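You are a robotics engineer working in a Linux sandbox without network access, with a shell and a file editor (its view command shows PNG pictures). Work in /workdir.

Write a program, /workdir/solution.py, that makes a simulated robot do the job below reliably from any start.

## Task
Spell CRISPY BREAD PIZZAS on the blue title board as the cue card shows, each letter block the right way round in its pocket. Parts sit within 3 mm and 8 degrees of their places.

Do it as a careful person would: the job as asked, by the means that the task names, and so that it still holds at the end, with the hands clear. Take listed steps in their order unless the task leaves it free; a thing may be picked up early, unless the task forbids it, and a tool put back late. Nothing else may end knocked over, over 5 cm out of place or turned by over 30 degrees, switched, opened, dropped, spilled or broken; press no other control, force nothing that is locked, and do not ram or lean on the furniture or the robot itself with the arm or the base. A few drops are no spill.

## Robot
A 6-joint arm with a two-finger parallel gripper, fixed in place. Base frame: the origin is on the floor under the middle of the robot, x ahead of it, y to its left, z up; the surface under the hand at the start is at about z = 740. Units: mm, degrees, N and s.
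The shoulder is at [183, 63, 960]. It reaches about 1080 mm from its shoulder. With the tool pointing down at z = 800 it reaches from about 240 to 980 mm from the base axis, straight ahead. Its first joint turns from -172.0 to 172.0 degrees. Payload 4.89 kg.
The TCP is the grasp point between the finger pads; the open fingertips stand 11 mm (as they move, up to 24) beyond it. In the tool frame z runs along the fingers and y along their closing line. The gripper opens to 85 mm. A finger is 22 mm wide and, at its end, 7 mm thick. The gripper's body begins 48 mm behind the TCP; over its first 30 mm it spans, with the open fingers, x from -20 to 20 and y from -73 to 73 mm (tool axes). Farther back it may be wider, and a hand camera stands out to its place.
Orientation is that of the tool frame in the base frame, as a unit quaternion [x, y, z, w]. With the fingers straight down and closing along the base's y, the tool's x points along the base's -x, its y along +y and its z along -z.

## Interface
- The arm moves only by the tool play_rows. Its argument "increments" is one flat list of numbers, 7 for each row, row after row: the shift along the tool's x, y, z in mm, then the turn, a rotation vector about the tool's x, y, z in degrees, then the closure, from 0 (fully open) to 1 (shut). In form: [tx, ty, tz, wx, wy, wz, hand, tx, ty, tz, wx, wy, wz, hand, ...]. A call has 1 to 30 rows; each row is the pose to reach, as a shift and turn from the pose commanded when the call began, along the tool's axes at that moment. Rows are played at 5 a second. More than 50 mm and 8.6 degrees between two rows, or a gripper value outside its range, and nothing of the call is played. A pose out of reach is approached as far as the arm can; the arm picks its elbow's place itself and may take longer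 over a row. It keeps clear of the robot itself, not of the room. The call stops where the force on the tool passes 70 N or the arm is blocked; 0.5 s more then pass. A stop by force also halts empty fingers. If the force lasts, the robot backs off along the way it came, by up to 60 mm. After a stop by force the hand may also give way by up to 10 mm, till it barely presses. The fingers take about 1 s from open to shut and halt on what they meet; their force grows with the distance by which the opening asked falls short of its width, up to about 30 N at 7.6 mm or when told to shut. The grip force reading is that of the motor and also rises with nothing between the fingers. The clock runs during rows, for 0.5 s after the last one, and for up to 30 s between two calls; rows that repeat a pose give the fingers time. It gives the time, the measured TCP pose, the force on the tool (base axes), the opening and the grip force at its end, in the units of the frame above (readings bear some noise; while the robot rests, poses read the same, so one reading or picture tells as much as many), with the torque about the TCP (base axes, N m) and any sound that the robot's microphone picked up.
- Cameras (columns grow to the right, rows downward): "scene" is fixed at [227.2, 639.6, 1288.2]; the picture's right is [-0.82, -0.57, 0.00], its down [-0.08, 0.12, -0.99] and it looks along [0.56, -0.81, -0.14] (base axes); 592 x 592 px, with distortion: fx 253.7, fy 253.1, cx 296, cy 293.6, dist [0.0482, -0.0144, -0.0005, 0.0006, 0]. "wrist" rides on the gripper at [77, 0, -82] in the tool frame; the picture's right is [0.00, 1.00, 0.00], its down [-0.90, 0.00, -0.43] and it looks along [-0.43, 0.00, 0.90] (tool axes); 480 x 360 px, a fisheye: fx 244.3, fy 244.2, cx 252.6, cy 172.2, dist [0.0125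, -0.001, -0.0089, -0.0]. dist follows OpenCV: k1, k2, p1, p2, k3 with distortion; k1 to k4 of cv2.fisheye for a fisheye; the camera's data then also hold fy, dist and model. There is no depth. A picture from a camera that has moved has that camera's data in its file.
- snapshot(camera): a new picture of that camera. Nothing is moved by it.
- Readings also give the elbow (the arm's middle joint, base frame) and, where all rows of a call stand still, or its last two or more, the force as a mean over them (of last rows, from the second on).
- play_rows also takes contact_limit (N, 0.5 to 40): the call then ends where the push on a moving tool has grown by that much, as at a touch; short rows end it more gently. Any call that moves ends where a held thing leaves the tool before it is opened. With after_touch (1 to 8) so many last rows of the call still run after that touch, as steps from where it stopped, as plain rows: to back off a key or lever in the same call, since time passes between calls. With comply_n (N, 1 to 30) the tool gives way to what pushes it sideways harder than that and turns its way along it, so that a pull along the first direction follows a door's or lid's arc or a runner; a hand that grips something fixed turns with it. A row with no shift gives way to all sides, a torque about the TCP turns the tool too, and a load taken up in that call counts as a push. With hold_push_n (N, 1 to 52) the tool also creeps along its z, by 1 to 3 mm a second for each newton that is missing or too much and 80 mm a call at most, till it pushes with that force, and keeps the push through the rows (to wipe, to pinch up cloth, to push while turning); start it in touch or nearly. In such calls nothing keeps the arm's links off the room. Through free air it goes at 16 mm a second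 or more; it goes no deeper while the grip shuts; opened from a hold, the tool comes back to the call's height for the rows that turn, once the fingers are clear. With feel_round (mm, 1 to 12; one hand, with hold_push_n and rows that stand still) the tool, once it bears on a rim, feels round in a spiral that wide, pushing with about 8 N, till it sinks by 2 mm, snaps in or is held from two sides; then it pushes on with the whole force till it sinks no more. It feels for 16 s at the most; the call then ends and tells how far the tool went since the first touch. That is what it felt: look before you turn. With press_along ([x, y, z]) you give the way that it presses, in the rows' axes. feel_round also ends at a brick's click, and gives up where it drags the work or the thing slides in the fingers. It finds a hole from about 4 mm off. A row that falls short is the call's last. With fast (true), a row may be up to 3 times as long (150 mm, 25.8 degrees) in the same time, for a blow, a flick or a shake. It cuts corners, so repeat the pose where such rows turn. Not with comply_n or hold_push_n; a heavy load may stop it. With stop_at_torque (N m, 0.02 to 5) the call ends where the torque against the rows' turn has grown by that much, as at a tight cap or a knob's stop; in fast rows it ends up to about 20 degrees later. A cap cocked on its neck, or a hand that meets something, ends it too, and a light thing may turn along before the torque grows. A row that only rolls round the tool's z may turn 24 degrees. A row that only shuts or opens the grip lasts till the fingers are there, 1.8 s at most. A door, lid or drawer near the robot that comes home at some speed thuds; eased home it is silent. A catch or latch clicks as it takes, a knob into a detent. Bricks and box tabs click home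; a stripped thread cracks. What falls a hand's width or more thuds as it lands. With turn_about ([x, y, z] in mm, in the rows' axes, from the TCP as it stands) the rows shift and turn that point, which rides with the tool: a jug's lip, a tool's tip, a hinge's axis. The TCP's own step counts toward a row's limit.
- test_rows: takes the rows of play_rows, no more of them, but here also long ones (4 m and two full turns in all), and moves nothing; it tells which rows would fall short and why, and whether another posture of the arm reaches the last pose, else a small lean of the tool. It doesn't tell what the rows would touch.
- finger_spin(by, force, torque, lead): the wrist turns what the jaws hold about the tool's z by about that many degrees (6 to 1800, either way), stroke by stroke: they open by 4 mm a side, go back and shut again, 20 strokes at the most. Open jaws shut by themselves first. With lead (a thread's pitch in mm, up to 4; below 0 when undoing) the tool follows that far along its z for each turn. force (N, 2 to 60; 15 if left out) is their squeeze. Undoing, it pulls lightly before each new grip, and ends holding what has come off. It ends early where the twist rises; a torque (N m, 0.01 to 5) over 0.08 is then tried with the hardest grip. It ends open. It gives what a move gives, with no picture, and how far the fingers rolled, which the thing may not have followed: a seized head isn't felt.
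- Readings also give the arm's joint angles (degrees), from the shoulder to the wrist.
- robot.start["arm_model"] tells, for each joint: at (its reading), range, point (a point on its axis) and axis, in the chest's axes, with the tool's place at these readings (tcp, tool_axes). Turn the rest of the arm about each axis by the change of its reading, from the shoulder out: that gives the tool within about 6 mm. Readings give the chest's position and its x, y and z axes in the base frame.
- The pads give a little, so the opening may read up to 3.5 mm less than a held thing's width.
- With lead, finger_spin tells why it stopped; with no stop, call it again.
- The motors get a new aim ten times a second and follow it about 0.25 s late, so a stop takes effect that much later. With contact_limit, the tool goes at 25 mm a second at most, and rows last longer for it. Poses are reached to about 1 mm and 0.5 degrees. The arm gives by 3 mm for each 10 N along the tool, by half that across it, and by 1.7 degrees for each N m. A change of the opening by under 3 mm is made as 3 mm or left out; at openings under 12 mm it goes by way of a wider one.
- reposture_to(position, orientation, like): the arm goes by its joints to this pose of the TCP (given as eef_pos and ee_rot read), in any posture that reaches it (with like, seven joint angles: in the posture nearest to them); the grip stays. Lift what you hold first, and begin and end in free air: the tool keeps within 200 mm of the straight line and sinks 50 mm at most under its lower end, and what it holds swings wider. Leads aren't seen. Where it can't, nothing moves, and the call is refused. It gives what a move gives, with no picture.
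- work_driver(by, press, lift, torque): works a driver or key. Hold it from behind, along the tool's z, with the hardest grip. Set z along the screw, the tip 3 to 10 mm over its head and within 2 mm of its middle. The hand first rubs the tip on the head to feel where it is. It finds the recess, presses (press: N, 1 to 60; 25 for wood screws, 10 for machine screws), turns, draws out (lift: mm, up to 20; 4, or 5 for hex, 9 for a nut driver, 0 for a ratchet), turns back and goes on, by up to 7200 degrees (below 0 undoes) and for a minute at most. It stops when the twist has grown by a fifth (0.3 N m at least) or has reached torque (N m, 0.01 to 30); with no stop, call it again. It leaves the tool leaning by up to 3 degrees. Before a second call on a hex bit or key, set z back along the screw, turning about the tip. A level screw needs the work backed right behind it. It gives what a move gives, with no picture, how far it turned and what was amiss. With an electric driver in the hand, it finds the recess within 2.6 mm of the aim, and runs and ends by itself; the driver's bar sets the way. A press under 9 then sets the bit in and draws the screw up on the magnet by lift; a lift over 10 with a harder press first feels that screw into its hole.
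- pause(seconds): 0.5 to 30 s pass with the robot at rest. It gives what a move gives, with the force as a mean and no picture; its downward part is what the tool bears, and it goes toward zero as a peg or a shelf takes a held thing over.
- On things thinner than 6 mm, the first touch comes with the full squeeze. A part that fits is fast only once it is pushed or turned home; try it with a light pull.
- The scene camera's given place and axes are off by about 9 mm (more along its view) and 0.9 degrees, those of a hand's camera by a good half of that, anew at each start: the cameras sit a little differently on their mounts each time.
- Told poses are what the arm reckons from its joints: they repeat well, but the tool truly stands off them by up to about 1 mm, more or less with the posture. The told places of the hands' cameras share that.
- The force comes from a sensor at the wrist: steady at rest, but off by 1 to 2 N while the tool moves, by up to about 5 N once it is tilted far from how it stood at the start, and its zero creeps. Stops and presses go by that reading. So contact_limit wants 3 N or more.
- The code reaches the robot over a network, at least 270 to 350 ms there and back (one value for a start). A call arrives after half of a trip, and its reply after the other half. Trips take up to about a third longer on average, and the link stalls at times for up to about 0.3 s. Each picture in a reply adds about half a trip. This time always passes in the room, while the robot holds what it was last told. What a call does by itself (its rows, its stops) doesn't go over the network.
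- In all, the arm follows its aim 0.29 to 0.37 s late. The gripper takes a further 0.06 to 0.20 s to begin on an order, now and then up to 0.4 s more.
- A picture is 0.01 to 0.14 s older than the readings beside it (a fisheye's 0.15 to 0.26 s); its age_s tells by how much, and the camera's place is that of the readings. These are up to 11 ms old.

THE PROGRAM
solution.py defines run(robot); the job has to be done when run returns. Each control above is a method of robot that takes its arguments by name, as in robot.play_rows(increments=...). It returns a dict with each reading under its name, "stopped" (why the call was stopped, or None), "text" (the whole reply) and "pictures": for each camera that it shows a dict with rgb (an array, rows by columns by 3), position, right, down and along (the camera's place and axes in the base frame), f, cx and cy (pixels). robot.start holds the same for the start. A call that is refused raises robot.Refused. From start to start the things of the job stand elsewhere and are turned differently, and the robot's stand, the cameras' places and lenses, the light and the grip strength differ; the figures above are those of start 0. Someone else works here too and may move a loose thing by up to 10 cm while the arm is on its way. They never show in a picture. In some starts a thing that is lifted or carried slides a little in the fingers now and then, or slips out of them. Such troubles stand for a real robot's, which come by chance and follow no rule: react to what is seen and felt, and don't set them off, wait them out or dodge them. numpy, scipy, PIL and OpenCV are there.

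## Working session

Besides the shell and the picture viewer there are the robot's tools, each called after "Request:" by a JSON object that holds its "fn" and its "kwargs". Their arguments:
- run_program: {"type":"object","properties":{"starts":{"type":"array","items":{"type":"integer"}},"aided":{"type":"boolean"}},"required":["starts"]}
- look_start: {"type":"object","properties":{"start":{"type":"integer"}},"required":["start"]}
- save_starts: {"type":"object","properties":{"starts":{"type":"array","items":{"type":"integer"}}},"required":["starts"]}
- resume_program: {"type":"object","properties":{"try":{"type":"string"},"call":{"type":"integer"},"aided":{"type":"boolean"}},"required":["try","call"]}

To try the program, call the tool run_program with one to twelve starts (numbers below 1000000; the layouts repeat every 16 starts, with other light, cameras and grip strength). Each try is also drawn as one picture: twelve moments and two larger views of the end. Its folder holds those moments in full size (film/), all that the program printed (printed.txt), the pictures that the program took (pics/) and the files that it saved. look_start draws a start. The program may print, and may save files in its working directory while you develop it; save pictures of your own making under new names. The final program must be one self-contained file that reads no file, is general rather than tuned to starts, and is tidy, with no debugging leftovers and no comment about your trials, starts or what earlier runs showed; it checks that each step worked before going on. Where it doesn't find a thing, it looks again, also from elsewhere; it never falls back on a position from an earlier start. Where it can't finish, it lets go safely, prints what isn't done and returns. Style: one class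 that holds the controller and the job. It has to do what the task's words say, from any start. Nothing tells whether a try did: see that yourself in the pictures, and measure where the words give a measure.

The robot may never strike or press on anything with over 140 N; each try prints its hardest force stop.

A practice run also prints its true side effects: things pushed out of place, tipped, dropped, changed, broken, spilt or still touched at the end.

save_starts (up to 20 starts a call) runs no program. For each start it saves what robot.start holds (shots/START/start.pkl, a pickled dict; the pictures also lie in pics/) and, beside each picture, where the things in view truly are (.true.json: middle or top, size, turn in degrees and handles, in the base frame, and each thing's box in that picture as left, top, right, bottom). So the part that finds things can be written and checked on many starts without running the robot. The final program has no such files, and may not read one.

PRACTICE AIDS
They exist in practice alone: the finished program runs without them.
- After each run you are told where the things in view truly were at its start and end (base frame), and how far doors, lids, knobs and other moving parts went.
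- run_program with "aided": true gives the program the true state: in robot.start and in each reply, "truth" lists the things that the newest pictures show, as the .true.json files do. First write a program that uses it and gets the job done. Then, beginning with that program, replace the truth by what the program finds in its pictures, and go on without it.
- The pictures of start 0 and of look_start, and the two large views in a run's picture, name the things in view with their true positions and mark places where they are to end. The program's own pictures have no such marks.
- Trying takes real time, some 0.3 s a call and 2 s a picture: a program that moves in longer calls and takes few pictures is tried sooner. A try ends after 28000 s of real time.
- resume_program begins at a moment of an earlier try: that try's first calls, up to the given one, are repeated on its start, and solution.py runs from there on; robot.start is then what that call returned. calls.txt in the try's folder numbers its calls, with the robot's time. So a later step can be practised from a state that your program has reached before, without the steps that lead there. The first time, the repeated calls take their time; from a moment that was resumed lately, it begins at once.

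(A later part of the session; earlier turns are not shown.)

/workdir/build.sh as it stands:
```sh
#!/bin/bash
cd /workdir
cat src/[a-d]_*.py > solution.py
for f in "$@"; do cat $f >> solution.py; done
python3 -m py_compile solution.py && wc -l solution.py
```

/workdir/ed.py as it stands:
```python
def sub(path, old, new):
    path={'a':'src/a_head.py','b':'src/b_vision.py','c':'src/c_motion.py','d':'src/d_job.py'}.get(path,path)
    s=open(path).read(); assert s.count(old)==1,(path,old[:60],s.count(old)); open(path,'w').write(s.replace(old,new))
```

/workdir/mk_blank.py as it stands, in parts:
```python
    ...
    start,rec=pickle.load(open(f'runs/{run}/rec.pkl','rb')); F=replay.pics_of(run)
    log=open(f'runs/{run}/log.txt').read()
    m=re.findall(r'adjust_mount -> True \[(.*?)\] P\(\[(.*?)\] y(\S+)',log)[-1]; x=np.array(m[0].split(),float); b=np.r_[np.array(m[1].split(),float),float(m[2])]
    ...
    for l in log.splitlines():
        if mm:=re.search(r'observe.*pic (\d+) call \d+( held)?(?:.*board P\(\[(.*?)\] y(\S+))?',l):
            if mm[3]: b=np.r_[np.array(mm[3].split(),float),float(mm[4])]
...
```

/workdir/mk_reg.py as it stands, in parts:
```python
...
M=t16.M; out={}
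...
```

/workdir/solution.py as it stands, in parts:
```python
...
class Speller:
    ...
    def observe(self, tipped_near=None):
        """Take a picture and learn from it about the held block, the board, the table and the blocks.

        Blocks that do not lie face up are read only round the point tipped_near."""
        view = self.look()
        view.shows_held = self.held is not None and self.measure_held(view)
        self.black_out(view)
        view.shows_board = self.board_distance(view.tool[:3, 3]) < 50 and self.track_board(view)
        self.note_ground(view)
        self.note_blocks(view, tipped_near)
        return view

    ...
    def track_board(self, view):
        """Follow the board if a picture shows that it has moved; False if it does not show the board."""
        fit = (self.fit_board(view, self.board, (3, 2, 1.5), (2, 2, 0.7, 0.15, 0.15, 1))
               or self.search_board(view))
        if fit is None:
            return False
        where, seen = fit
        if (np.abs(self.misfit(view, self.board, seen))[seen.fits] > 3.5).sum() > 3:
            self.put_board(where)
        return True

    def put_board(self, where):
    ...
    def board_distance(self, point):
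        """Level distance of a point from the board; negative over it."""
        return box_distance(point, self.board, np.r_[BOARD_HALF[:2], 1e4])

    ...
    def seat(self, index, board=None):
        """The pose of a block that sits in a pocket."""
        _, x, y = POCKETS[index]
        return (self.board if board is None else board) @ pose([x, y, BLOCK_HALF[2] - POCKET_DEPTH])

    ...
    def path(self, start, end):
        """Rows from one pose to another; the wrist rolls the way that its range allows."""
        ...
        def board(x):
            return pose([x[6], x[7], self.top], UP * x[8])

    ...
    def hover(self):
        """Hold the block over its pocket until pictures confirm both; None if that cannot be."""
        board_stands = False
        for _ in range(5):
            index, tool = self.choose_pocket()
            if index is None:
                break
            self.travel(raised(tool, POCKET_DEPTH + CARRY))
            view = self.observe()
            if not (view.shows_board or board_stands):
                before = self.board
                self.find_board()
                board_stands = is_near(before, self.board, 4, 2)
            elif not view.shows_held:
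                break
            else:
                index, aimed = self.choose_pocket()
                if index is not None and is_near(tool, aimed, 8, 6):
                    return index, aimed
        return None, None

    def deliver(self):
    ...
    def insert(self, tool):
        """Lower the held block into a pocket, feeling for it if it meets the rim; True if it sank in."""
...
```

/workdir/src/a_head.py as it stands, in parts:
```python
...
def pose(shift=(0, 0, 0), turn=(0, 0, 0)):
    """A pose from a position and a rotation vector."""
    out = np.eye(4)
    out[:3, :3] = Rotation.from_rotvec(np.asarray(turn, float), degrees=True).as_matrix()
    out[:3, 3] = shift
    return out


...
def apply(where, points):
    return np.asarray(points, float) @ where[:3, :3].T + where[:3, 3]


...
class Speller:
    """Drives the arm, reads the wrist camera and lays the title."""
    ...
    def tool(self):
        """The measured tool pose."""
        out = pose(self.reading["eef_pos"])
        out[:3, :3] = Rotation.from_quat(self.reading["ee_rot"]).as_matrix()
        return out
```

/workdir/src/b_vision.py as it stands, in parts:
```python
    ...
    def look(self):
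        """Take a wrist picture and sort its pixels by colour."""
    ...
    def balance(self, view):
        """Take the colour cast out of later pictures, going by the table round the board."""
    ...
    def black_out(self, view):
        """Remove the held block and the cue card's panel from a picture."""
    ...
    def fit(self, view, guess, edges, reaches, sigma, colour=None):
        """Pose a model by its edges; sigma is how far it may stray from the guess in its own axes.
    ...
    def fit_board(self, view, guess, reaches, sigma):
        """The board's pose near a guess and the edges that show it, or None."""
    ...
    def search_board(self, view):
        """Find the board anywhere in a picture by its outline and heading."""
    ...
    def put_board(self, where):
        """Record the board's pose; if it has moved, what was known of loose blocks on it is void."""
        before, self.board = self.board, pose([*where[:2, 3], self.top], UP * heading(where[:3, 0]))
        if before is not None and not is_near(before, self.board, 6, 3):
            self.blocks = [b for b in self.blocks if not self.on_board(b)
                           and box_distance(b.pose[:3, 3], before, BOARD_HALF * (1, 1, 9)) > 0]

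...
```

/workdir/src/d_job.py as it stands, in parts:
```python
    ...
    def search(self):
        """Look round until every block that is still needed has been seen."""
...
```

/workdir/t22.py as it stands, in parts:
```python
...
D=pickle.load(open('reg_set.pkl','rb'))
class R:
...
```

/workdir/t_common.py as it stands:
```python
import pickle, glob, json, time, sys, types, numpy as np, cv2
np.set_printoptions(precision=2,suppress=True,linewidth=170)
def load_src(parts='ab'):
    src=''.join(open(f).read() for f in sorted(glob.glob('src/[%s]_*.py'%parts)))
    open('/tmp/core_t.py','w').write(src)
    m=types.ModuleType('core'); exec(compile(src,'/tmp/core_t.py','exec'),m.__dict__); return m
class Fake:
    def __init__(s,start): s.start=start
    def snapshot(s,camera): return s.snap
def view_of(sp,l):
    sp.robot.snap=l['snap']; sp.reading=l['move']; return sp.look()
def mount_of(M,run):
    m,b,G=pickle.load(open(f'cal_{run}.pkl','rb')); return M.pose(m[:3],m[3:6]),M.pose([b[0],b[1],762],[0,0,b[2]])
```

View /workdir/runs/018_start207/film.png

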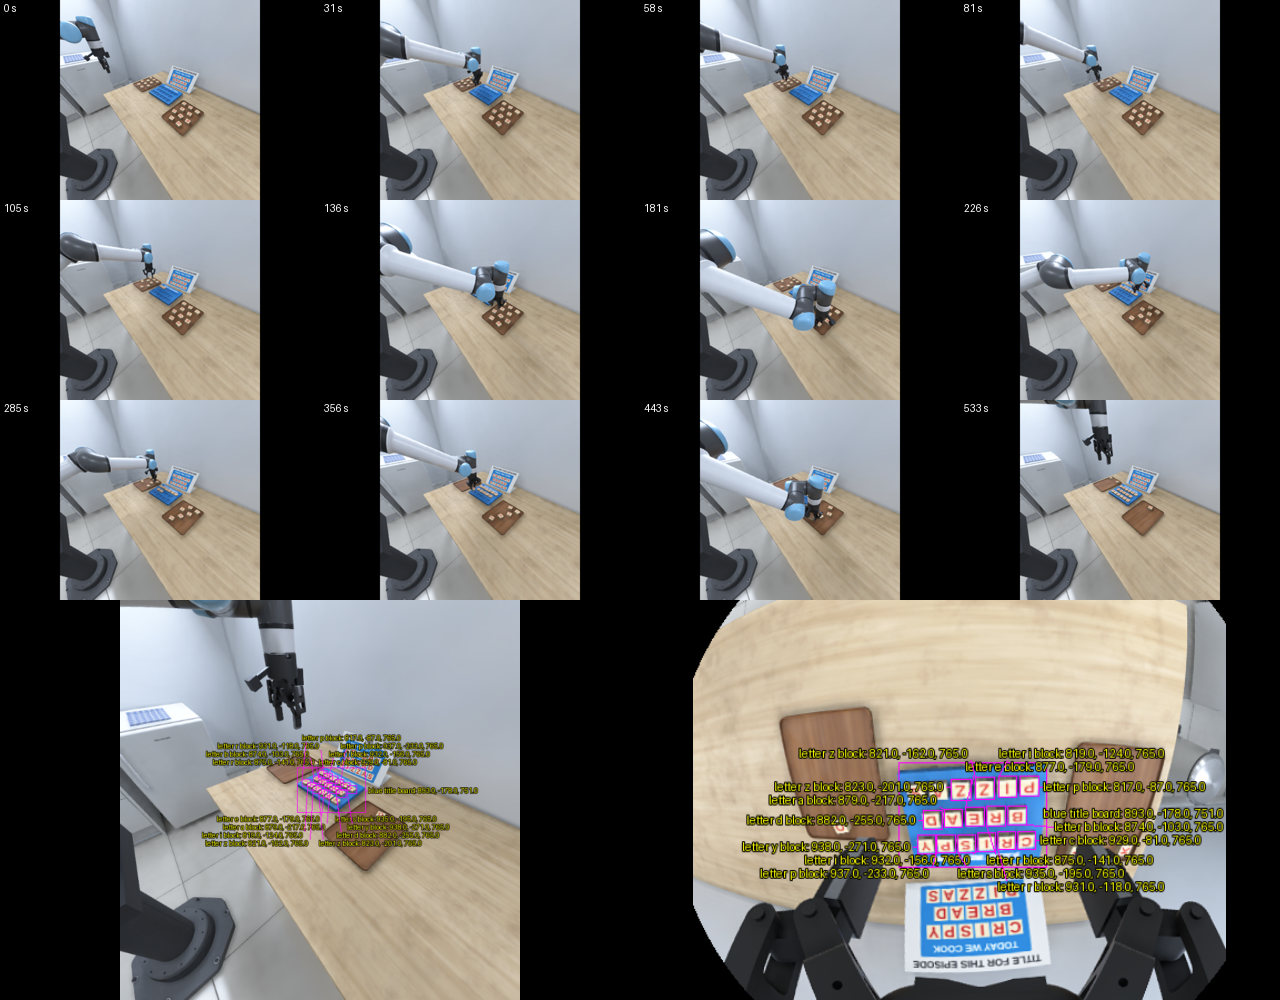

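```bash
cd /workdir && python3 mk_reg.py >/dev/null && cat > t24.py <<'EOF'
import sys; runs=sys.argv[1:]; sys.argv=['','src','x']
from t22 import *
import re
for run in runs:
    r=R(); r.e=D[run]['first']; r.start=r.e['last']; sp=M.Speller(r)
    v=sp.look(); fit=sp.search_board(v); sp.put_board(fit[0]); sp.balance(v)
    log=open(f'runs/{run}/log.txt').read(); feel={}; n=0
    for l in log.splitlines():
        if m:=re.search(r'observe.*pic (\d+)',l): n=int(m[1])
        if 'FEEL' in l: feel[n]=l.strip()[:22]
    print(run); prev=None
    for e in D[run]['pics']:
        if not e['old'][0] or not (e['held'] or prev): prev=None; continue
        r.e=e; sp.reading=e['last']; sp.mount=pose(e['mount'][:3],e['mount'][3:]); b=e['board']; sp.top=b[2]; sp.board=pose(b[:3],[0,0,b[3]]); sp.filled=set(e['filled']); sp.held=None
        if e['held']: sp.held=SimpleNamespace(letter='A',pose=pose([0,0,23],[0,180,0]))
        v=sp.look(); sp.black_out(v); f=sp.fit_board(v,sp.board,(3,2,1.5),(2,2,.7,.15,.15,1))
        p=v.tool@np.array([0,0,23,1.]); loc=M.apply(M.inv(sp.board),p[:3]); loc[2]=0
        d=M.apply(M.inv(sp.board),M.apply(f[0],loc))-loc
        if e['held']: print('%3d %s'%(e['n'],e['held'][0]),b[[0,1,3]],'held',e['held'][1][[0,1,5]],'hover',d.round(1),end=' ')
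        else: print('after',d.round(1),feel.get(e['n']-1,''))
        prev=e['held']
EOF
python3 t24.py 018_start224 018_start207 018_start217 018_start55
```

```text
018_start224
 19 C [ 732.8 -123.7  -88.4] held [ 0.4 -0.2 -0.1] hover [ 0.4 -0.2 -0.1] after [ 0.2  0.  -0.5] 
 22 R [ 732.8 -123.7  -88.4] held [-0.3  0.2 -0.2] hover [ 0.4 -0.2 -0. ] after [ 0.4 -0.1 -0.2] 
 25 I [ 732.8 -123.7  -88.4] held [-0.3  0.3 -0.1] hover [ 0.2 -0.1  0.1] after [ 0.5 -0.2 -0.2] 
 28 S [ 732.8 -123.7  -88.4] held [ 0.3 -0.1 -0.1] hover [-0.  -0.3 -0. ] after [ 0.1 -0.3 -0.2] 
 31 P [ 732.8 -123.7  -88.4] held [ 0.  -0.1  0.1] hover [-0.1 -0.2 -0.2] after [-0.2 -0.4 -0.2] 
 34 Y [ 732.8 -123.7  -88.4] held [ 0.6 -0.1 -0.3] hover [-0.1 -0.6  0.1] after [-0.7 -0.5 -0.1] 
 37 B [ 732.8 -123.7  -88.4] held [-0.7  0.2 -0.1] hover [ 0.3  0.2 -0.4] after [ 0.3  0.2 -0.4] 
 40 R [ 732.8 -123.7  -88.4] held [ 0.4 -0.1 -0.1] hover [ 0.2 -0.1 -0.1] after [ 0.2 -0.1 -0.1] 
 43 E [ 732.8 -123.7  -88.4] held [ 0.8  0.  -0. ] hover [ 0.1 -0.2 -0.3] after [-0.1 -0.1 -0.3] 
 46 A [ 732.8 -123.7  -88.4] held [ 0.7  0.1 -0.4] hover [ 0.2  0.  -0.1] after [-0.1 -0.1 -0.3] 
 49 D [ 732.8 -123.7  -88.4] held [-1.3 -0.2  0.2] hover [-0.4 -0.4 -0.2] after [-0.2 -2.2 -0.4] FEEL [-0.2  2.2  3.3] 
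 52 P [ 732.8 -123.7  -88.4] held [-0.2  0.2 -0.1] hover [ 0.2 -0.5 -0.6] after [ 0.5 -0.4 -0.2] FEEL [1.1 1.2 3.4]  it
 55 I [ 732.8 -123.7  -88.4] held [1.3 0.2 0.1] hover [ 2.2 -1.  -0.3] after [ 1.9 -1.2 -0.2] FEEL [-0.2  0.2  3.5] 
 58 Z [ 732.8 -123.7  -88.4] held [0.4 0.5 1. ] hover [ 0.2 -1.2  0.1] after [ 1.9 -1.6  0. ] FEEL [-1.4 -1.   3.8] 
 61 Z [ 731.4 -125.2  -88.3] held [1.8 0.2 0.1] hover [-0.1 -0.1 -0.5] after [ 1.1 -0.3 -0.8] FEEL [1.2 0.7 3.4]  it
 64 A [ 731.4 -125.2  -88.3] held [ 0.4  0.2 -0.3] hover [ 1.2 -0.1 -0.4] after [ 0.1 -0.1 -0.7] FEEL [2.9 1.7 3.7]  it
 67 S [ 731.  -127.7  -87.9] held [0.3 0.  0.3] hover [-0.3  0.1 -0.3] after [-1.  -0.  -0.2] 
018_start207
 13 C [ 899.2 -176.8  -86.2] held [ 0.2  0.9 -0.1] hover [-0.1 -0.1 -0.1] after [-0.4 -0.1 -0.3] 
 16 R [ 899.2 -176.8  -86.2] held [1.2 0.8 0.1] hover [ 0.4 -0.3 -0.1] after [ 0.6 -0.6 -0.1] 
 19 I [ 899.2 -176.8  -86.2] held [-1.2  0.9 -0. ] hover [-0.5 -0.1  0. ] after [-0.3  0.  -0.3] FEEL [-1.6  2.   3. ] 
 22 S [ 899.2 -176.8  -86.2] held [-0.   0.6  0.4] hover [-0.3 -0.2 -0.1] after [ 0.1 -1.8 -0.2] FEEL [0.9 1.8 4.9]
 25 P [ 899.2 -176.8  -86.2] held [-0.2  0.6 -0.4] hover [-0. -2. -0.] after [-0.1 -0.1 -0.2] FEEL [0.1 1.8 2.9]  it
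 28 Y [ 896.6 -176.7  -86.8] held [0.9 0.7 0.2] hover [-0.2 -0.2 -0.1] after [-0.1 -0.3 -0.2] 
 31 B [ 896.6 -176.7  -86.8] held [-0.2  1.  -0.2] hover [ 0.3 -0.3 -0. ] after [ 0.3 -0.8 -0.1] 
 34 R [ 896.6 -176.7  -86.8] held [ 0.2  0.9 -0.4] hover [-0.1 -0.2 -0.1] after [ 0.4 -0.1 -0. ] 
 37 E [ 896.6 -176.7  -86.8] held [ 0.4  0.7 -0.1] hover [ 0.4 -0.2 -0.1] after [ 0.6  0.1 -0. ] 
 40 A [ 896.6 -176.7  -86.8] held [-1.5  1.5 -0.1] hover [-0.2  0.4 -0.3] after [ 0.   0.2 -0.3] 
 43 D [ 896.6 -176.7  -86.8] held [-0.9  0.9 -0.2] hover [-0.5  0.3 -0.1] after [ 0.1  0.3 -0.1] 
 46 P [ 896.6 -176.7  -86.8] held [-0.9  0.9 -0.1] hover [ 0.4 -0.4 -0.2] after [ 0.3 -0.5 -0.1] 
 49 I [ 896.6 -176.7  -86.8] held [-4.3  0.3  0.4] hover [-0.4 -0.2 -0.3]  50 I [ 896.6 -176.7  -86.8] held [-3.5  0.5  0.8] hover [-0.4  0.1 -0.2] after [-0.6 -0.3 -0.4] 
 53 Z [ 896.6 -176.7  -86.8] held [-0.5  0.6  0.2] hover [ 1.2 -0.3  0.3] after [0.2 0.  0.4] FEEL [-1.8 -2.   4.6] 
 56 Z [ 895.4 -178.2  -86.4] held [-0.2  0.7 -0.3] hover [-0.6  0.1 -0.3] after [-0.4  0.4 -0.3] 
 59 A [ 895.4 -178.2  -86.4] held [ 0.2  0.5 -0.3] hover [-0.4  0.3  0.1] after [-0.5 -0.7 -0.3] FEEL [-0.4  1.2  3.9] 
 62 S [ 895.4 -178.2  -86.4] held [-0.7  0.6  0.1] hover [-0.8 -0.8 -0.1] after [-0.6 -1.7 -0.1] FEEL [-0.9  3.   4.8] 
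018_start217
 13 C [ 775.1 -226.   -95. ] held [-0.3  0.5 -0.1] hover [ 0.1 -0.4 -0.2] after [ 0.3 -0.3 -0.1] 
 16 R [ 775.1 -226.   -95. ] held [0.4 1.  0.1] hover [-0.2 -0.4  0. ] after [-0.  -0.1 -0.5] 
 19 I [ 775.1 -226.   -95. ] held [0.1 0.6 0.1] hover [ 0.2 -0.1 -0.2] after [ 0.  -0.3 -0.2] 
 22 S [ 775.1 -226.   -95. ] held [0.9 0.6 0.1] hover [ 0.1 -0.1  0.1] after [-0.1 -0.  -0.2] 
 25 P [ 775.1 -226.   -95. ] held [-0.5  0.8 -0.2] hover [ 0.  -0.1 -0.2] after [ 0.6 -0.7  0.1] FEEL [0.2 1.  3.7]  it
 28 Y [ 775.1 -226.   -95. ] held [0.4 0.7 0. ] hover [ 0.7 -0.6 -0.1] after [ 1.1 -0.7 -0.3] FEEL [1.4 0.5 3.6]  it
 31 B [ 775.1 -226.   -95. ] held [-0.7  0.5  0.2] hover [ 1.2 -0.4  0.1] after [ 1.4 -0.3  0. ] 
 34 R [ 775.1 -226.   -95. ] held [-0.4 -0.  -0.5] hover [ 1.1 -0.7  0.6] after [ 0.1 -0.  -0. ] FEEL [2.2 1.  3.7]  it
 37 E [ 774.7 -229.4  -95.1] held [ 0.1  0.9 -0.3] hover [ 0.  -0.1  0. ] after [-0.3 -0.3 -0.1] 
 40 A [ 774.7 -229.4  -95.1] held [-0.2  0.5 -0.3] hover [ 0.5 -0.1 -0. ] after [ 0.1 -0.  -0.2] 
 43 D [ 774.7 -229.4  -95.1] held [-0.6  0.6  0. ] hover [-0.2 -0.1 -0. ] after [-0.   0.6 -0.1] FEEL [-0.9  0.8  3.7] 
 46 P [ 774.7 -229.4  -95.1] held [-1.2  0.7 -0.5] hover [0.5 0.1 0.4] after [0.5 0.1 0.2] 
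 49 I [ 774.7 -229.4  -95.1] held [-1.8  0.2  0.5] hover [-0.3 -0.4  0.2] after [-0.5 -0.5 -0.2] 
 52 Z [ 774.7 -229.4  -95.1] held [-0.1  1.2  0.1] hover [ 0.1  0.4 -0.1] after [0.  0.3 0. ] 
 55 Z [ 774.7 -229.4  -95.1] held [ 0.9  0.7 -0.2] hover [ 0.5  0.3 -0.1] after [0.5 0.2 0.1] 
 58 A [ 774.7 -229.4  -95.1] held [ 0.5  0.7 -0.4] hover [0.5 0.6 0.4] after [0.7 0.5 0. ] 
 61 S [ 774.7 -229.4  -95.1] held [1.2 0.7 0.1] hover [-0.1  0.8  0. ] after [-0.7  0.6 -0.1] 
018_start55
 13 C [ 693.1 -172.4  -89.7] held [-1.4 -0.2  0.2] hover [ 0.2 -0.2 -0.1] after [ 0.4 -0.1 -0. ] 
 16 R [ 693.1 -172.4  -89.7] held [ 0.5 -0.4  0.2] hover [ 0.3 -0.  -0.5] after [ 0.6  0.  -0.1] 
 19 I [ 693.1 -172.4  -89.7] held [-0.4 -0.2 -0.1] hover [-0.1 -0.1  0.3] after [ 0.3 -0.2  0.1] 
 22 S [ 693.1 -172.4  -89.7] held [-0.8 -0.7  0. ] hover [ 0.7 -0.5  0.3] after [-0.2 -0.1 -0.1] 
 25 P [ 693.1 -172.4  -89.7] held [-0.3 -0.4 -0.6] hover [ 0.3 -0.2 -0.1] after [ 0.  -0.3 -0.2] FEEL [1.3 6.9 3.5]
 28 Y [ 688.8 -173.2  -90.9] held [-3.1 -0.4  0.1] hover [ 0.  -0.5 -0.1] after [-0.3 -0.3  0. ] 
 31 B [ 688.8 -173.2  -90.9] held [-0.3 -0.6  0.2] hover [ 0.3 -0.5 -0. ] after [ 0.5 -0.8 -0.3] 
 34 R [ 688.8 -173.2  -90.9] held [-0.8 -0.3 -0.4] hover [ 0.2 -0.4 -0.2] after [ 0.5 -0.5 -0.5] 
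 37 E [ 688.8 -173.2  -90.9] held [-0.5 -0.3 -0.1] hover [ 0.1 -0.5 -0.3] after [ 0.3 -0.  -0.3] 
 40 A [ 688.8 -173.2  -90.9] held [ 0.2 -0.4  0. ] hover [ 0.3 -0.4 -0.2] after [ 0.3 -0.2 -0.3] 
 43 D [ 688.8 -173.2  -90.9] held [-0.6 -0.5  0. ] hover [-0.1 -0.4 -0.1] after [-0.2 -0.2 -0.3] 
 46 P [ 688.8 -173.2  -90.9] held [-0.3 -0.4 -0.2] hover [ 1.  -0.3  0.4] after [ 0.7 -0.5 -0.1] 
 49 I [ 688.8 -173.2  -90.9] held [-0.5 -0.2 -0.1] hover [ 0.7 -0.2  0. ] after [ 0.7 -0.6  0.2] 
 54 Z [ 688.8 -173.2  -90.9] held [-1.7 -0.2 -0.3] hover [ 0.4 -0.2  0.2] after [ 0.9  0.1 -0. ] 
 57 Z [ 688.8 -173.2  -90.9] held [-0.7 -0.4 -0.3] hover [ 0.7 -0.2  0.2] after [0.8 0.3 0.1] 
 60 A [ 688.8 -173.2  -90.9] held [-0.9 -0.5 -0.3] hover [ 0.3  0.1 -0. ] after [ 0.6 -0.  -0.4] 
 63 S [ 688.8 -173.2  -90.9] held [-0.  -0.3  0.6] hover [-0.3  0.3 -0.1] after [-0.1  0.1 -0.3] 
```

```bash
cd /workdir && cp -r src src_bak_018 && cp solution.py sol_018_dev.py && cat > /tmp/e.py <<'EOF'
import sys,re; sys.path.insert(0,'/workdir')
from ed import sub
sub('b','''        view.shows_board = self.board_distance(view.tool[:3, 3]) < 50 and self.track_board(view)
''','''        view.board = self.track_board(view) if self.board_distance(view.tool[:3, 3]) < 50 else None
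        view.shows_board = view.board is not None
''')
sub('b','''        """Follow the board if a picture shows that it has moved; False if it does not show the board."""''',
'''        """The board's pose in a picture, or None; it is recorded if the board has plainly moved."""''')
sub('b','''        if fit is None:
            return False
        where, seen = fit
''','''        if fit is None:
            return None
        where, seen = fit
''')
sub('b','''            self.put_board(where)
        return True
''','''            self.put_board(where)
        return where
''')
sub('d','''                    return index, aimed
        return None, None
''','''                    return index, self.pocket_shift(view, index) @ aimed
        return None, None

    def pocket_shift(self, view, index):
        """The small shift of a pocket that a picture shows, as after a nudge of the board."""
        shift = (self.seat(index, view.board) - self.seat(index))[:3, 3] * (1, 1, 0)
        return pose(shift * np.interp(norm(shift), (0.5, 1.0, 2.0, 4.0), (0.0, 0.9, 0.9, 0.5)))
''')
EOF
python3 /tmp/e.py && ./build.sh dev_tail.py
```

```text
1487 solution.py
```

Request:
{"fn": "run_program", "kwargs": {"starts": [224,207,217,24,233,246]}}

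```text
start 224: the program ran to its end; ended at 459 s after 225 calls; force stops 0; side effects: none; picture: runs/019_start224/film.png
truly, at the start (base frame, mm): blue title board middle [796.0, -134.0, 751.0], turned -86.0 degrees; letter c block middle [750.0, 124.0, 753.0], turned -171.0 degrees; letter r block middle [753.0, -478.0, 753.0], turned -179.0 degrees; letter i block middle [813.0, 156.0, 753.0], turned -98.0 degrees; letter s block middle [760.0, -358.0, 753.0], turned -173.0 degrees; letter p block middle [693.0, -446.0, 753.0], turned -101.0 degrees; letter y block middle [884.0, -365.0, 753.0], turned 175.0 degrees; letter b block middle [688.0, 93.0, 753.0], turned -93.0 degrees; letter r block middle [689.0, 157.0, 753.0], turned -12.0 degrees; letter e block middle [874.0, 123.0, 753.0], turned 170.0 degrees; letter a block middle [820.0, -389.0, 753.0], turned -88.0 degrees; letter d block middle [749.0, 64.0, 753.0], turned -90.0 degrees; letter p block middle [751.0, 184.0, 753.0], turned -80.0 degrees; letter i block middle [877.0, -485.0, 753.0], turned -10.0 degrees; letter z block middle [697.0, -382.0, 753.0], turned -173.0 degrees; letter z block middle [812.0, 92.0, 753.0], turned 4.0 degrees
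truly, at the end (base frame, mm): blue title board middle [796.0, -134.0, 751.0], turned -86.0 degrees; letter c block middle [829.0, -37.0, 765.0], turned -86.0 degrees; letter r block middle [777.0, -97.0, 765.0], turned -85.0 degrees; letter i block middle [834.0, -113.0, 765.0], turned -86.0 degrees; letter s block middle [838.0, -150.0, 765.0], turned -86.0 degrees; letter p block middle [839.0, -189.0, 765.0], turned -86.0 degrees; letter y block middle [842.0, -226.0, 765.0], turned -86.0 degrees; letter b block middle [774.0, -60.0, 765.0], turned -85.0 degrees; letter r block middle [831.0, -74.0, 765.0], turned -86.0 degrees; letter e block middle [779.0, -135.0, 765.0], turned -85.0 degrees; letter a block middle [783.0, -174.0, 765.0], turned -85.0 degrees; letter d block middle [785.0, -211.0, 765.0], turned -86.0 degrees; letter p block middle [717.0, -45.0, 765.0], turned -86.0 degrees; letter i block middle [720.0, -83.0, 765.0], turned -86.0 degrees; letter z block middle [725.0, -158.0, 765.0], turned -85.0 degrees; letter z block middle [722.0, -120.0, 765.0], turned -86.0 degrees
The title is laid.

start 207: the program ran to its end; ended at 487 s after 235 calls; force stops 0; side effects: none; picture: runs/019_start207/film.png
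truly, at the start (base frame, mm): blue title board middle [898.0, -177.0, 751.0], turned -86.0 degrees; letter c block middle [850.0, 97.0, 753.0], turned -172.0 degrees; letter r block middle [784.0, -509.0, 753.0], turned -176.0 degrees; letter i block middle [913.0, 127.0, 753.0], turned -99.0 degrees; letter s block middle [784.0, -389.0, 753.0], turned -169.0 degrees; letter p block middle [722.0, -481.0, 753.0], turned -98.0 degrees; letter y block middle [908.0, -389.0, 753.0], turned 179.0 degrees; letter b block middle [787.0, 67.0, 753.0], turned -94.0 degrees; letter r block middle [789.0, 131.0, 753.0], turned -13.0 degrees; letter e block middle [974.0, 93.0, 753.0], turned 170.0 degrees; letter a block middle [846.0, -417.0, 753.0], turned -85.0 degrees; letter d block middle [848.0, 37.0, 753.0], turned -91.0 degrees; letter p block middle [852.0, 157.0, 753.0], turned -81.0 degrees; letter i block middle [908.0, -509.0, 753.0], turned -7.0 degrees; letter z block middle [722.0, -417.0, 753.0], turned -169.0 degrees; letter z block middle [911.0, 63.0, 753.0], turned 3.0 degrees
truly, at the end (base frame, mm): blue title board middle [898.0, -177.0, 751.0], turned -86.0 degrees; letter c block middle [932.0, -80.0, 765.0], turned -85.0 degrees; letter r block middle [880.0, -140.0, 765.0], turned -86.0 degrees; letter i block middle [938.0, -155.0, 765.0], turned -86.0 degrees; letter s block middle [939.0, -193.0, 765.0], turned -86.0 degrees; letter p block middle [820.0, -87.0, 765.0], turned -86.0 degrees; letter y block middle [944.0, -269.0, 765.0], turned -86.0 degrees; letter b block middle [878.0, -102.0, 765.0], turned -86.0 degrees; letter r block middle [935.0, -117.0, 765.0], turned -86.0 degrees; letter e block middle [882.0, -178.0,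 765.0], turned -86.0 degrees; letter a block middle [830.0, -239.0, 765.0], turned -86.0 degrees; letter d block middle [888.0, -254.0, 765.0], turned -86.0 degrees; letter p block middle [942.0, -231.0, 765.0], turned -86.0 degrees; letter i block middle [823.0, -125.0, 765.0], turned -86.0 degrees; letter z block middle [827.0, -201.0, 765.0], turned -86.0 degrees; letter z block middle [826.0, -162.0, 765.0], turned -87.0 degrees
Setback: the grip on block A failed
The title is laid.

start 217: the program ran to its end; ended at 488 s after 232 calls; force stops 0; side effects: none; picture: runs/019_start217/film.png
truly, at the start (base frame, mm): blue title board middle [774.0, -226.0, 751.0], turned -95.0 degrees; letter c block middle [692.0, 62.0, 753.0], turned -170.0 degrees; letter r block middle [740.0, -589.0, 753.0], turned 178.0 degrees; letter i block middle [754.0, 94.0, 753.0], turned -98.0 degrees; letter s block middle [753.0, -470.0, 753.0], turned -175.0 degrees; letter p block middle [682.0, -555.0, 753.0], turned -104.0 degrees; letter y block middle [876.0, -483.0, 753.0], turned 173.0 degrees; letter b block middle [629.0, 30.0, 753.0], turned -93.0 degrees; letter r block middle [630.0, 94.0, 753.0], turned -11.0 degrees; letter e block middle [816.0, 61.0, 753.0], turned 171.0 degrees; letter a block middle [812.0, -504.0, 753.0], turned -91.0 degrees; letter d block middle [691.0, 2.0, 753.0], turned -89.0 degrees; letter p block middle [692.0, 122.0, 753.0], turned -79.0 degrees; letter i block middle [864.0, -602.0, 753.0], turned -13.0 degrees; letter z block middle [688.0, -491.0, 753.0], turned -176.0 degrees; letter z block middle [753.0, 30.0, 753.0], turned 4.0 degrees
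truly, at the end (base frame, mm): blue title board middle [772.0, -228.0, 751.0], turned -94.0 degrees; letter c block middle [819.0, -137.0, 765.0], turned -94.0 degrees; letter r block middle [759.0, -189.0, 765.0], turned -95.0 degrees; letter i block middle [813.0, -212.0, 765.0], turned -94.0 degrees; letter s block middle [810.0, -250.0, 765.0], turned -94.0 degrees; letter p block middle [807.0, -289.0, 765.0], turned -94.0 degrees; letter y block middle [805.0, -326.0, 765.0], turned -94.0 degrees; letter b block middle [762.0, -152.0, 765.0], turned -94.0 degrees; letter r block middle [815.0, -174.0, 765.0], turned -95.0 degrees; letter e block middle [756.0, -227.0, 765.0], turned -95.0 degrees; letter a block middle [753.0, -266.0, 765.0], turned -94.0 degrees; letter d block middle [750.0, -303.0, 765.0], turned -94.0 degrees; letter p block middle [706.0, -129.0, 765.0], turned -94.0 degrees; letter i block middle [704.0, -167.0, 765.0], turned -94.0 degrees; letter z block middle [699.0, -242.0, 765.0], turned -94.0 degrees; letter z block middle [701.0, -204.0, 765.0], turned -95.0 degrees
The title is laid.

start 24: the program ran to its end; ended at 527 s after 235 calls; force stops 0; side effects: none; picture: runs/019_start24/film.png
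truly, at the start (base frame, mm): blue title board middle [855.0, -128.0, 751.0], turned -92.0 degrees; letter c block middle [756.0, 144.0, 753.0], turned -177.0 degrees; letter r block middle [716.0, -455.0, 753.0], turned -171.0 degrees; letter i block middle [821.0, 169.0, 753.0], turned -104.0 degrees; letter s block middle [706.0, -335.0, 753.0], turned -165.0 degrees; letter p block middle [652.0, -432.0, 753.0], turned -93.0 degrees; letter y block middle [830.0, -325.0, 753.0], turned -176.0 degrees; letter b block middle [691.0, 119.0, 753.0], turned -99.0 degrees; letter r block middle [698.0, 183.0, 753.0], turned -18.0 degrees; letter e block middle [879.0, 130.0, 753.0], turned 165.0 degrees; letter a block middle [770.0, -358.0, 753.0], turned -80.0 degrees; letter d block middle [749.0, 84.0, 753.0], turned -96.0 degrees; letter p block middle [763.0, 204.0, 753.0], turned -86.0 degrees; letter i block middle [840.0, -444.0, 753.0], turned -2.0 degrees; letter z block middle [647.0, -368.0, 753.0], turned -165.0 degrees; letter z block middle [814.0, 105.0, 753.0], turned -2.0 degrees
truly, at the end (base frame, mm): blue title board middle [853.0, -124.0, 751.0], turned -92.0 degrees; letter c block middle [897.0, -31.0, 765.0], turned -92.0 degrees; letter r block middle [838.0, -85.0, 765.0], turned -92.0 degrees; letter i block middle [894.0, -107.0, 765.0], turned -92.0 degrees; letter s block middle [892.0, -145.0, 765.0], turned -92.0 degrees; letter p block middle [890.0, -183.0, 765.0], turned -92.0 degrees; letter y block middle [890.0, -221.0, 765.0], turned -92.0 degrees; letter b block middle [840.0, -48.0, 765.0], turned -92.0 degrees; letter r block middle [895.0, -69.0, 765.0], turned -92.0 degrees; letter e block middle [837.0, -124.0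, 765.0], turned -92.0 degrees; letter a block middle [836.0, -162.0, 765.0], turned -92.0 degrees; letter d block middle [834.0, -199.0, 765.0], turned -92.0 degrees; letter p block middle [785.0, -27.0, 765.0], turned -92.0 degrees; letter i block middle [784.0, -65.0, 765.0], turned -92.0 degrees; letter z block middle [780.0, -140.0, 765.0], turned -92.0 degrees; letter z block middle [781.0, -102.0, 765.0], turned -92.0 degrees
The title is laid.

start 233: the program ran to its end; ended at 565 s after 255 calls; force stops 0; side effects: none; picture: runs/019_start233/film.png
truly, at the start (base frame, mm): blue title board middle [774.0, -225.0, 751.0], turned -95.0 degrees; letter c block middle [692.0, 62.0, 753.0], turned -170.0 degrees; letter r block middle [741.0, -589.0, 753.0], turned 178.0 degrees; letter i block middle [754.0, 94.0, 753.0], turned -98.0 degrees; letter s block middle [753.0, -470.0, 753.0], turned -175.0 degrees; letter p block middle [682.0, -555.0, 753.0], turned -104.0 degrees; letter y block middle [876.0, -482.0, 753.0], turned 173.0 degrees; letter b block middle [629.0, 30.0, 753.0], turned -93.0 degrees; letter r block middle [630.0, 94.0, 753.0], turned -11.0 degrees; letter e block middle [816.0, 62.0, 753.0], turned 171.0 degrees; letter a block middle [812.0, -504.0, 753.0], turned -91.0 degrees; letter d block middle [691.0, 2.0, 753.0], turned -89.0 degrees; letter p block middle [692.0, 122.0, 753.0], turned -79.0 degrees; letter i block middle [864.0, -602.0, 753.0], turned -13.0 degrees; letter z block middle [688.0, -491.0, 753.0], turned -175.0 degrees; letter z block middle [753.0, 30.0, 753.0], turned 4.0 degrees
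truly, at the end (base frame, mm): blue title board middle [679.0, -185.0, 751.0], turned -94.0 degrees; letter c block middle [726.0, -92.0, 765.0], turned -94.0 degrees; letter r block middle [666.0, -146.0, 765.0], turned -93.0 degrees; letter i block middle [721.0, -169.0, 765.0], turned -94.0 degrees; letter s block middle [718.0, -207.0, 765.0], turned -94.0 degrees; letter p block middle [614.0, -85.0, 765.0], turned -94.0 degrees; letter y block middle [714.0, -282.0, 765.0], turned -94.0 degrees; letter b block middle [669.0, -109.0, 765.0], turned -94.0 degrees; letter r block middle [723.0, -131.0, 765.0], turned -94.0 degrees; letter e block middle [664.0, -184.0, 765.0], turned -94.0 degrees; letter a block middle [661.0, -222.0, 765.0], turned -93.0 degrees; letter d block middle [659.0, -259.0, 765.0], turned -93.0 degrees; letter p block middle [716.0, -244.0, 765.0], turned -93.0 degrees; letter i block middle [611.0, -123.0, 765.0], turned -93.0 degrees; letter z block middle [607.0, -199.0, 765.0], turned -94.0 degrees; letter z block middle [609.0, -161.0, 765.0], turned -93.0 degrees
The title is laid.

start 246: the program ran to its end; ended at 504 s after 226 calls; force stops 0; side effects: none; picture: runs/019_start246/film.png
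truly, at the start (base frame, mm): blue title board middle [770.0, -79.0, 751.0], turned -96.0 degrees; letter c block middle [739.0, 198.0, 753.0], turned -176.0 degrees; letter r block middle [776.0, -433.0, 753.0], turned -180.0 degrees; letter i block middle [804.0, 224.0, 753.0], turned -103.0 degrees; letter s block middle [784.0, -313.0, 753.0], turned -173.0 degrees; letter p block middle [716.0, -401.0, 753.0], turned -102.0 degrees; letter y block middle [908.0, -322.0, 753.0], turned 175.0 degrees; letter b block middle [674.0, 173.0, 753.0], turned -98.0 degrees; letter r block middle [680.0, 237.0, 753.0], turned -17.0 degrees; letter e block middle [862.0, 186.0, 753.0], turned 166.0 degrees; letter a block middle [844.0, -346.0, 753.0], turned -89.0 degrees; letter d block middle [733.0, 139.0, 753.0], turned -95.0 degrees; letter p block middle [745.0, 258.0, 753.0], turned -85.0 degrees; letter i block middle [900.0, -441.0, 753.0], turned -11.0 degrees; letter z block middle [720.0, -337.0, 753.0], turned -173.0 degrees; letter z block middle [797.0, 160.0, 753.0], turned -1.0 degrees
truly, at the end (base frame, mm): blue title board middle [768.0, -79.0, 751.0], turned -96.0 degrees; letter c block middle [818.0, 11.0, 765.0], turned -96.0 degrees; letter r block middle [756.0, -40.0, 765.0], turned -96.0 degrees; letter i block middle [810.0, -65.0, 765.0], turned -96.0 degrees; letter s block middle [806.0, -102.0, 765.0], turned -96.0 degrees; letter p block middle [803.0, -140.0, 765.0], turned -96.0 degrees; letter y block middle [799.0, -178.0, 765.0], turned -96.0 degrees; letter b block middle [760.0, -2.0, 765.0], turned -96.0 degrees; letter r block middle [814.0, -27.0, 765.0], turned -96.0 degrees; letter e block middle [752.0, -78.0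, 765.0], turned -96.0 degrees; letter a block middle [749.0, -115.0, 765.0], turned -96.0 degrees; letter d block middle [744.0, -154.0, 765.0], turned -96.0 degrees; letter p block middle [706.0, 23.0, 765.0], turned -96.0 degrees; letter i block middle [702.0, -16.0, 765.0], turned -96.0 degrees; letter z block middle [695.0, -90.0, 765.0], turned -95.0 degrees; letter z block middle [698.0, -53.0, 765.0], turned -96.0 degrees
The title is laid.
```

```bash
cd /workdir && ls && python3 lg2.py 019_start224 019_start207 019_start217 019_start24 019_start233 019_start246 2>&1 | head -120
```

```text
__pycache__
ba.py
ba2.py
blank_set.pkl
build.sh
cal_004_start1.pkl
cal_004_start12.pkl
cal_004_start3.pkl
cal_004_start7.pkl
card.py
crop.py
dev_drop.py
dev_feel.py
dev_flip.py
dev_tail.py
ed.py
geo.py
glyphs.pkl
learn.py
lg.py
lg2.py
m.png
m1.png
m2.png
m_scene.png
m_wrist.png
mk_blank.py
mk_reg.py
mont.py
new.pkl
old.pkl
patches.pkl
pics
poly.pkl
reg_set.pkl
replay.py
runs
shots
sol_018_dev.py
solution.py
src
src_bak_012
src_bak_014
src_bak_018
src_v1
start0
t1.py
t10.py
t11.py
t12.py
t13.py
t14.py
t15.py
t16.py
t17.py
t18.py
t19.py
t2.py
t20.py
t21.py
t22.py
t23.py
t24.py
t3.py
t4.py
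t5.py
t6.py
t7.py
t8.py
t9.py
t_common.py
trace.py
trace2.py
trace3.py
===== 019_start224
 FB search..10.=T C... R... I...20 S... P... Y(888,-364,748 t0)... B.30.. R... E... A..40. D... P... I..~.50 Z... Z... A... S.60.. INSPECT c. c. c. c. c.
cpu 13 sim 458.9 calls 225 pics 67
===== 019_start207
 FB search..10.=T C... R... I...20 S... P... Y(916,-389,749 t0)... B.30.. R... E... A. ! pick RuntimeError('the grip on block A failed') A.40? A... D... P... I.50.. Z... Z... A..60. S... INSPECT c. c. c. c.
cpu 14 sim 486.8 calls 235 pics 68
===== 019_start217
 FB search..10.=T C... R... I..~.20 S... P... Y(884,-483,749 t0)... B.30.. R..~. E... A..40. D... P... I...50 Z... Z... A... S.60.. INSPECT c. c. c. c.
cpu 13 sim 487.7 calls 232 pics 66
===== 019_start24
 FB search..10.=T C... R... I...20 S... P... Y(837,-325,749 t0)... B.30.~. R..~. E... A..40. D... P... I...50 Z..~!FEEL [ 5.2 -3.4  3.1]. Z..~!FEEL [-0.8 -1.8  0.4] FB.. A..60~. S... INSPECT c. c. c. c.
cpu 13 sim 526.7 calls 235 pics 68
===== 019_start233
 FB FB search...=T C..~.20 R... I... S... P.30.. Y... B... R..40. E... A... D...50 P..~. I... c. Z(758,37,745 t9)...60 Z..~. A..~. S... INSPECT c.70 c. c. c.
cpu 15 sim 564.9 calls 255 pics 73
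===== 019_start246
 FB search..10.=T C..~. R... I. I..20. S... P... Y...30 B... R... E... A.40.. D..~. P..~. I..50. Z... Z... A...60 S..~. INSPECT c. c. c.
cpu 12 sim 503.6 calls 226 pics 66
```

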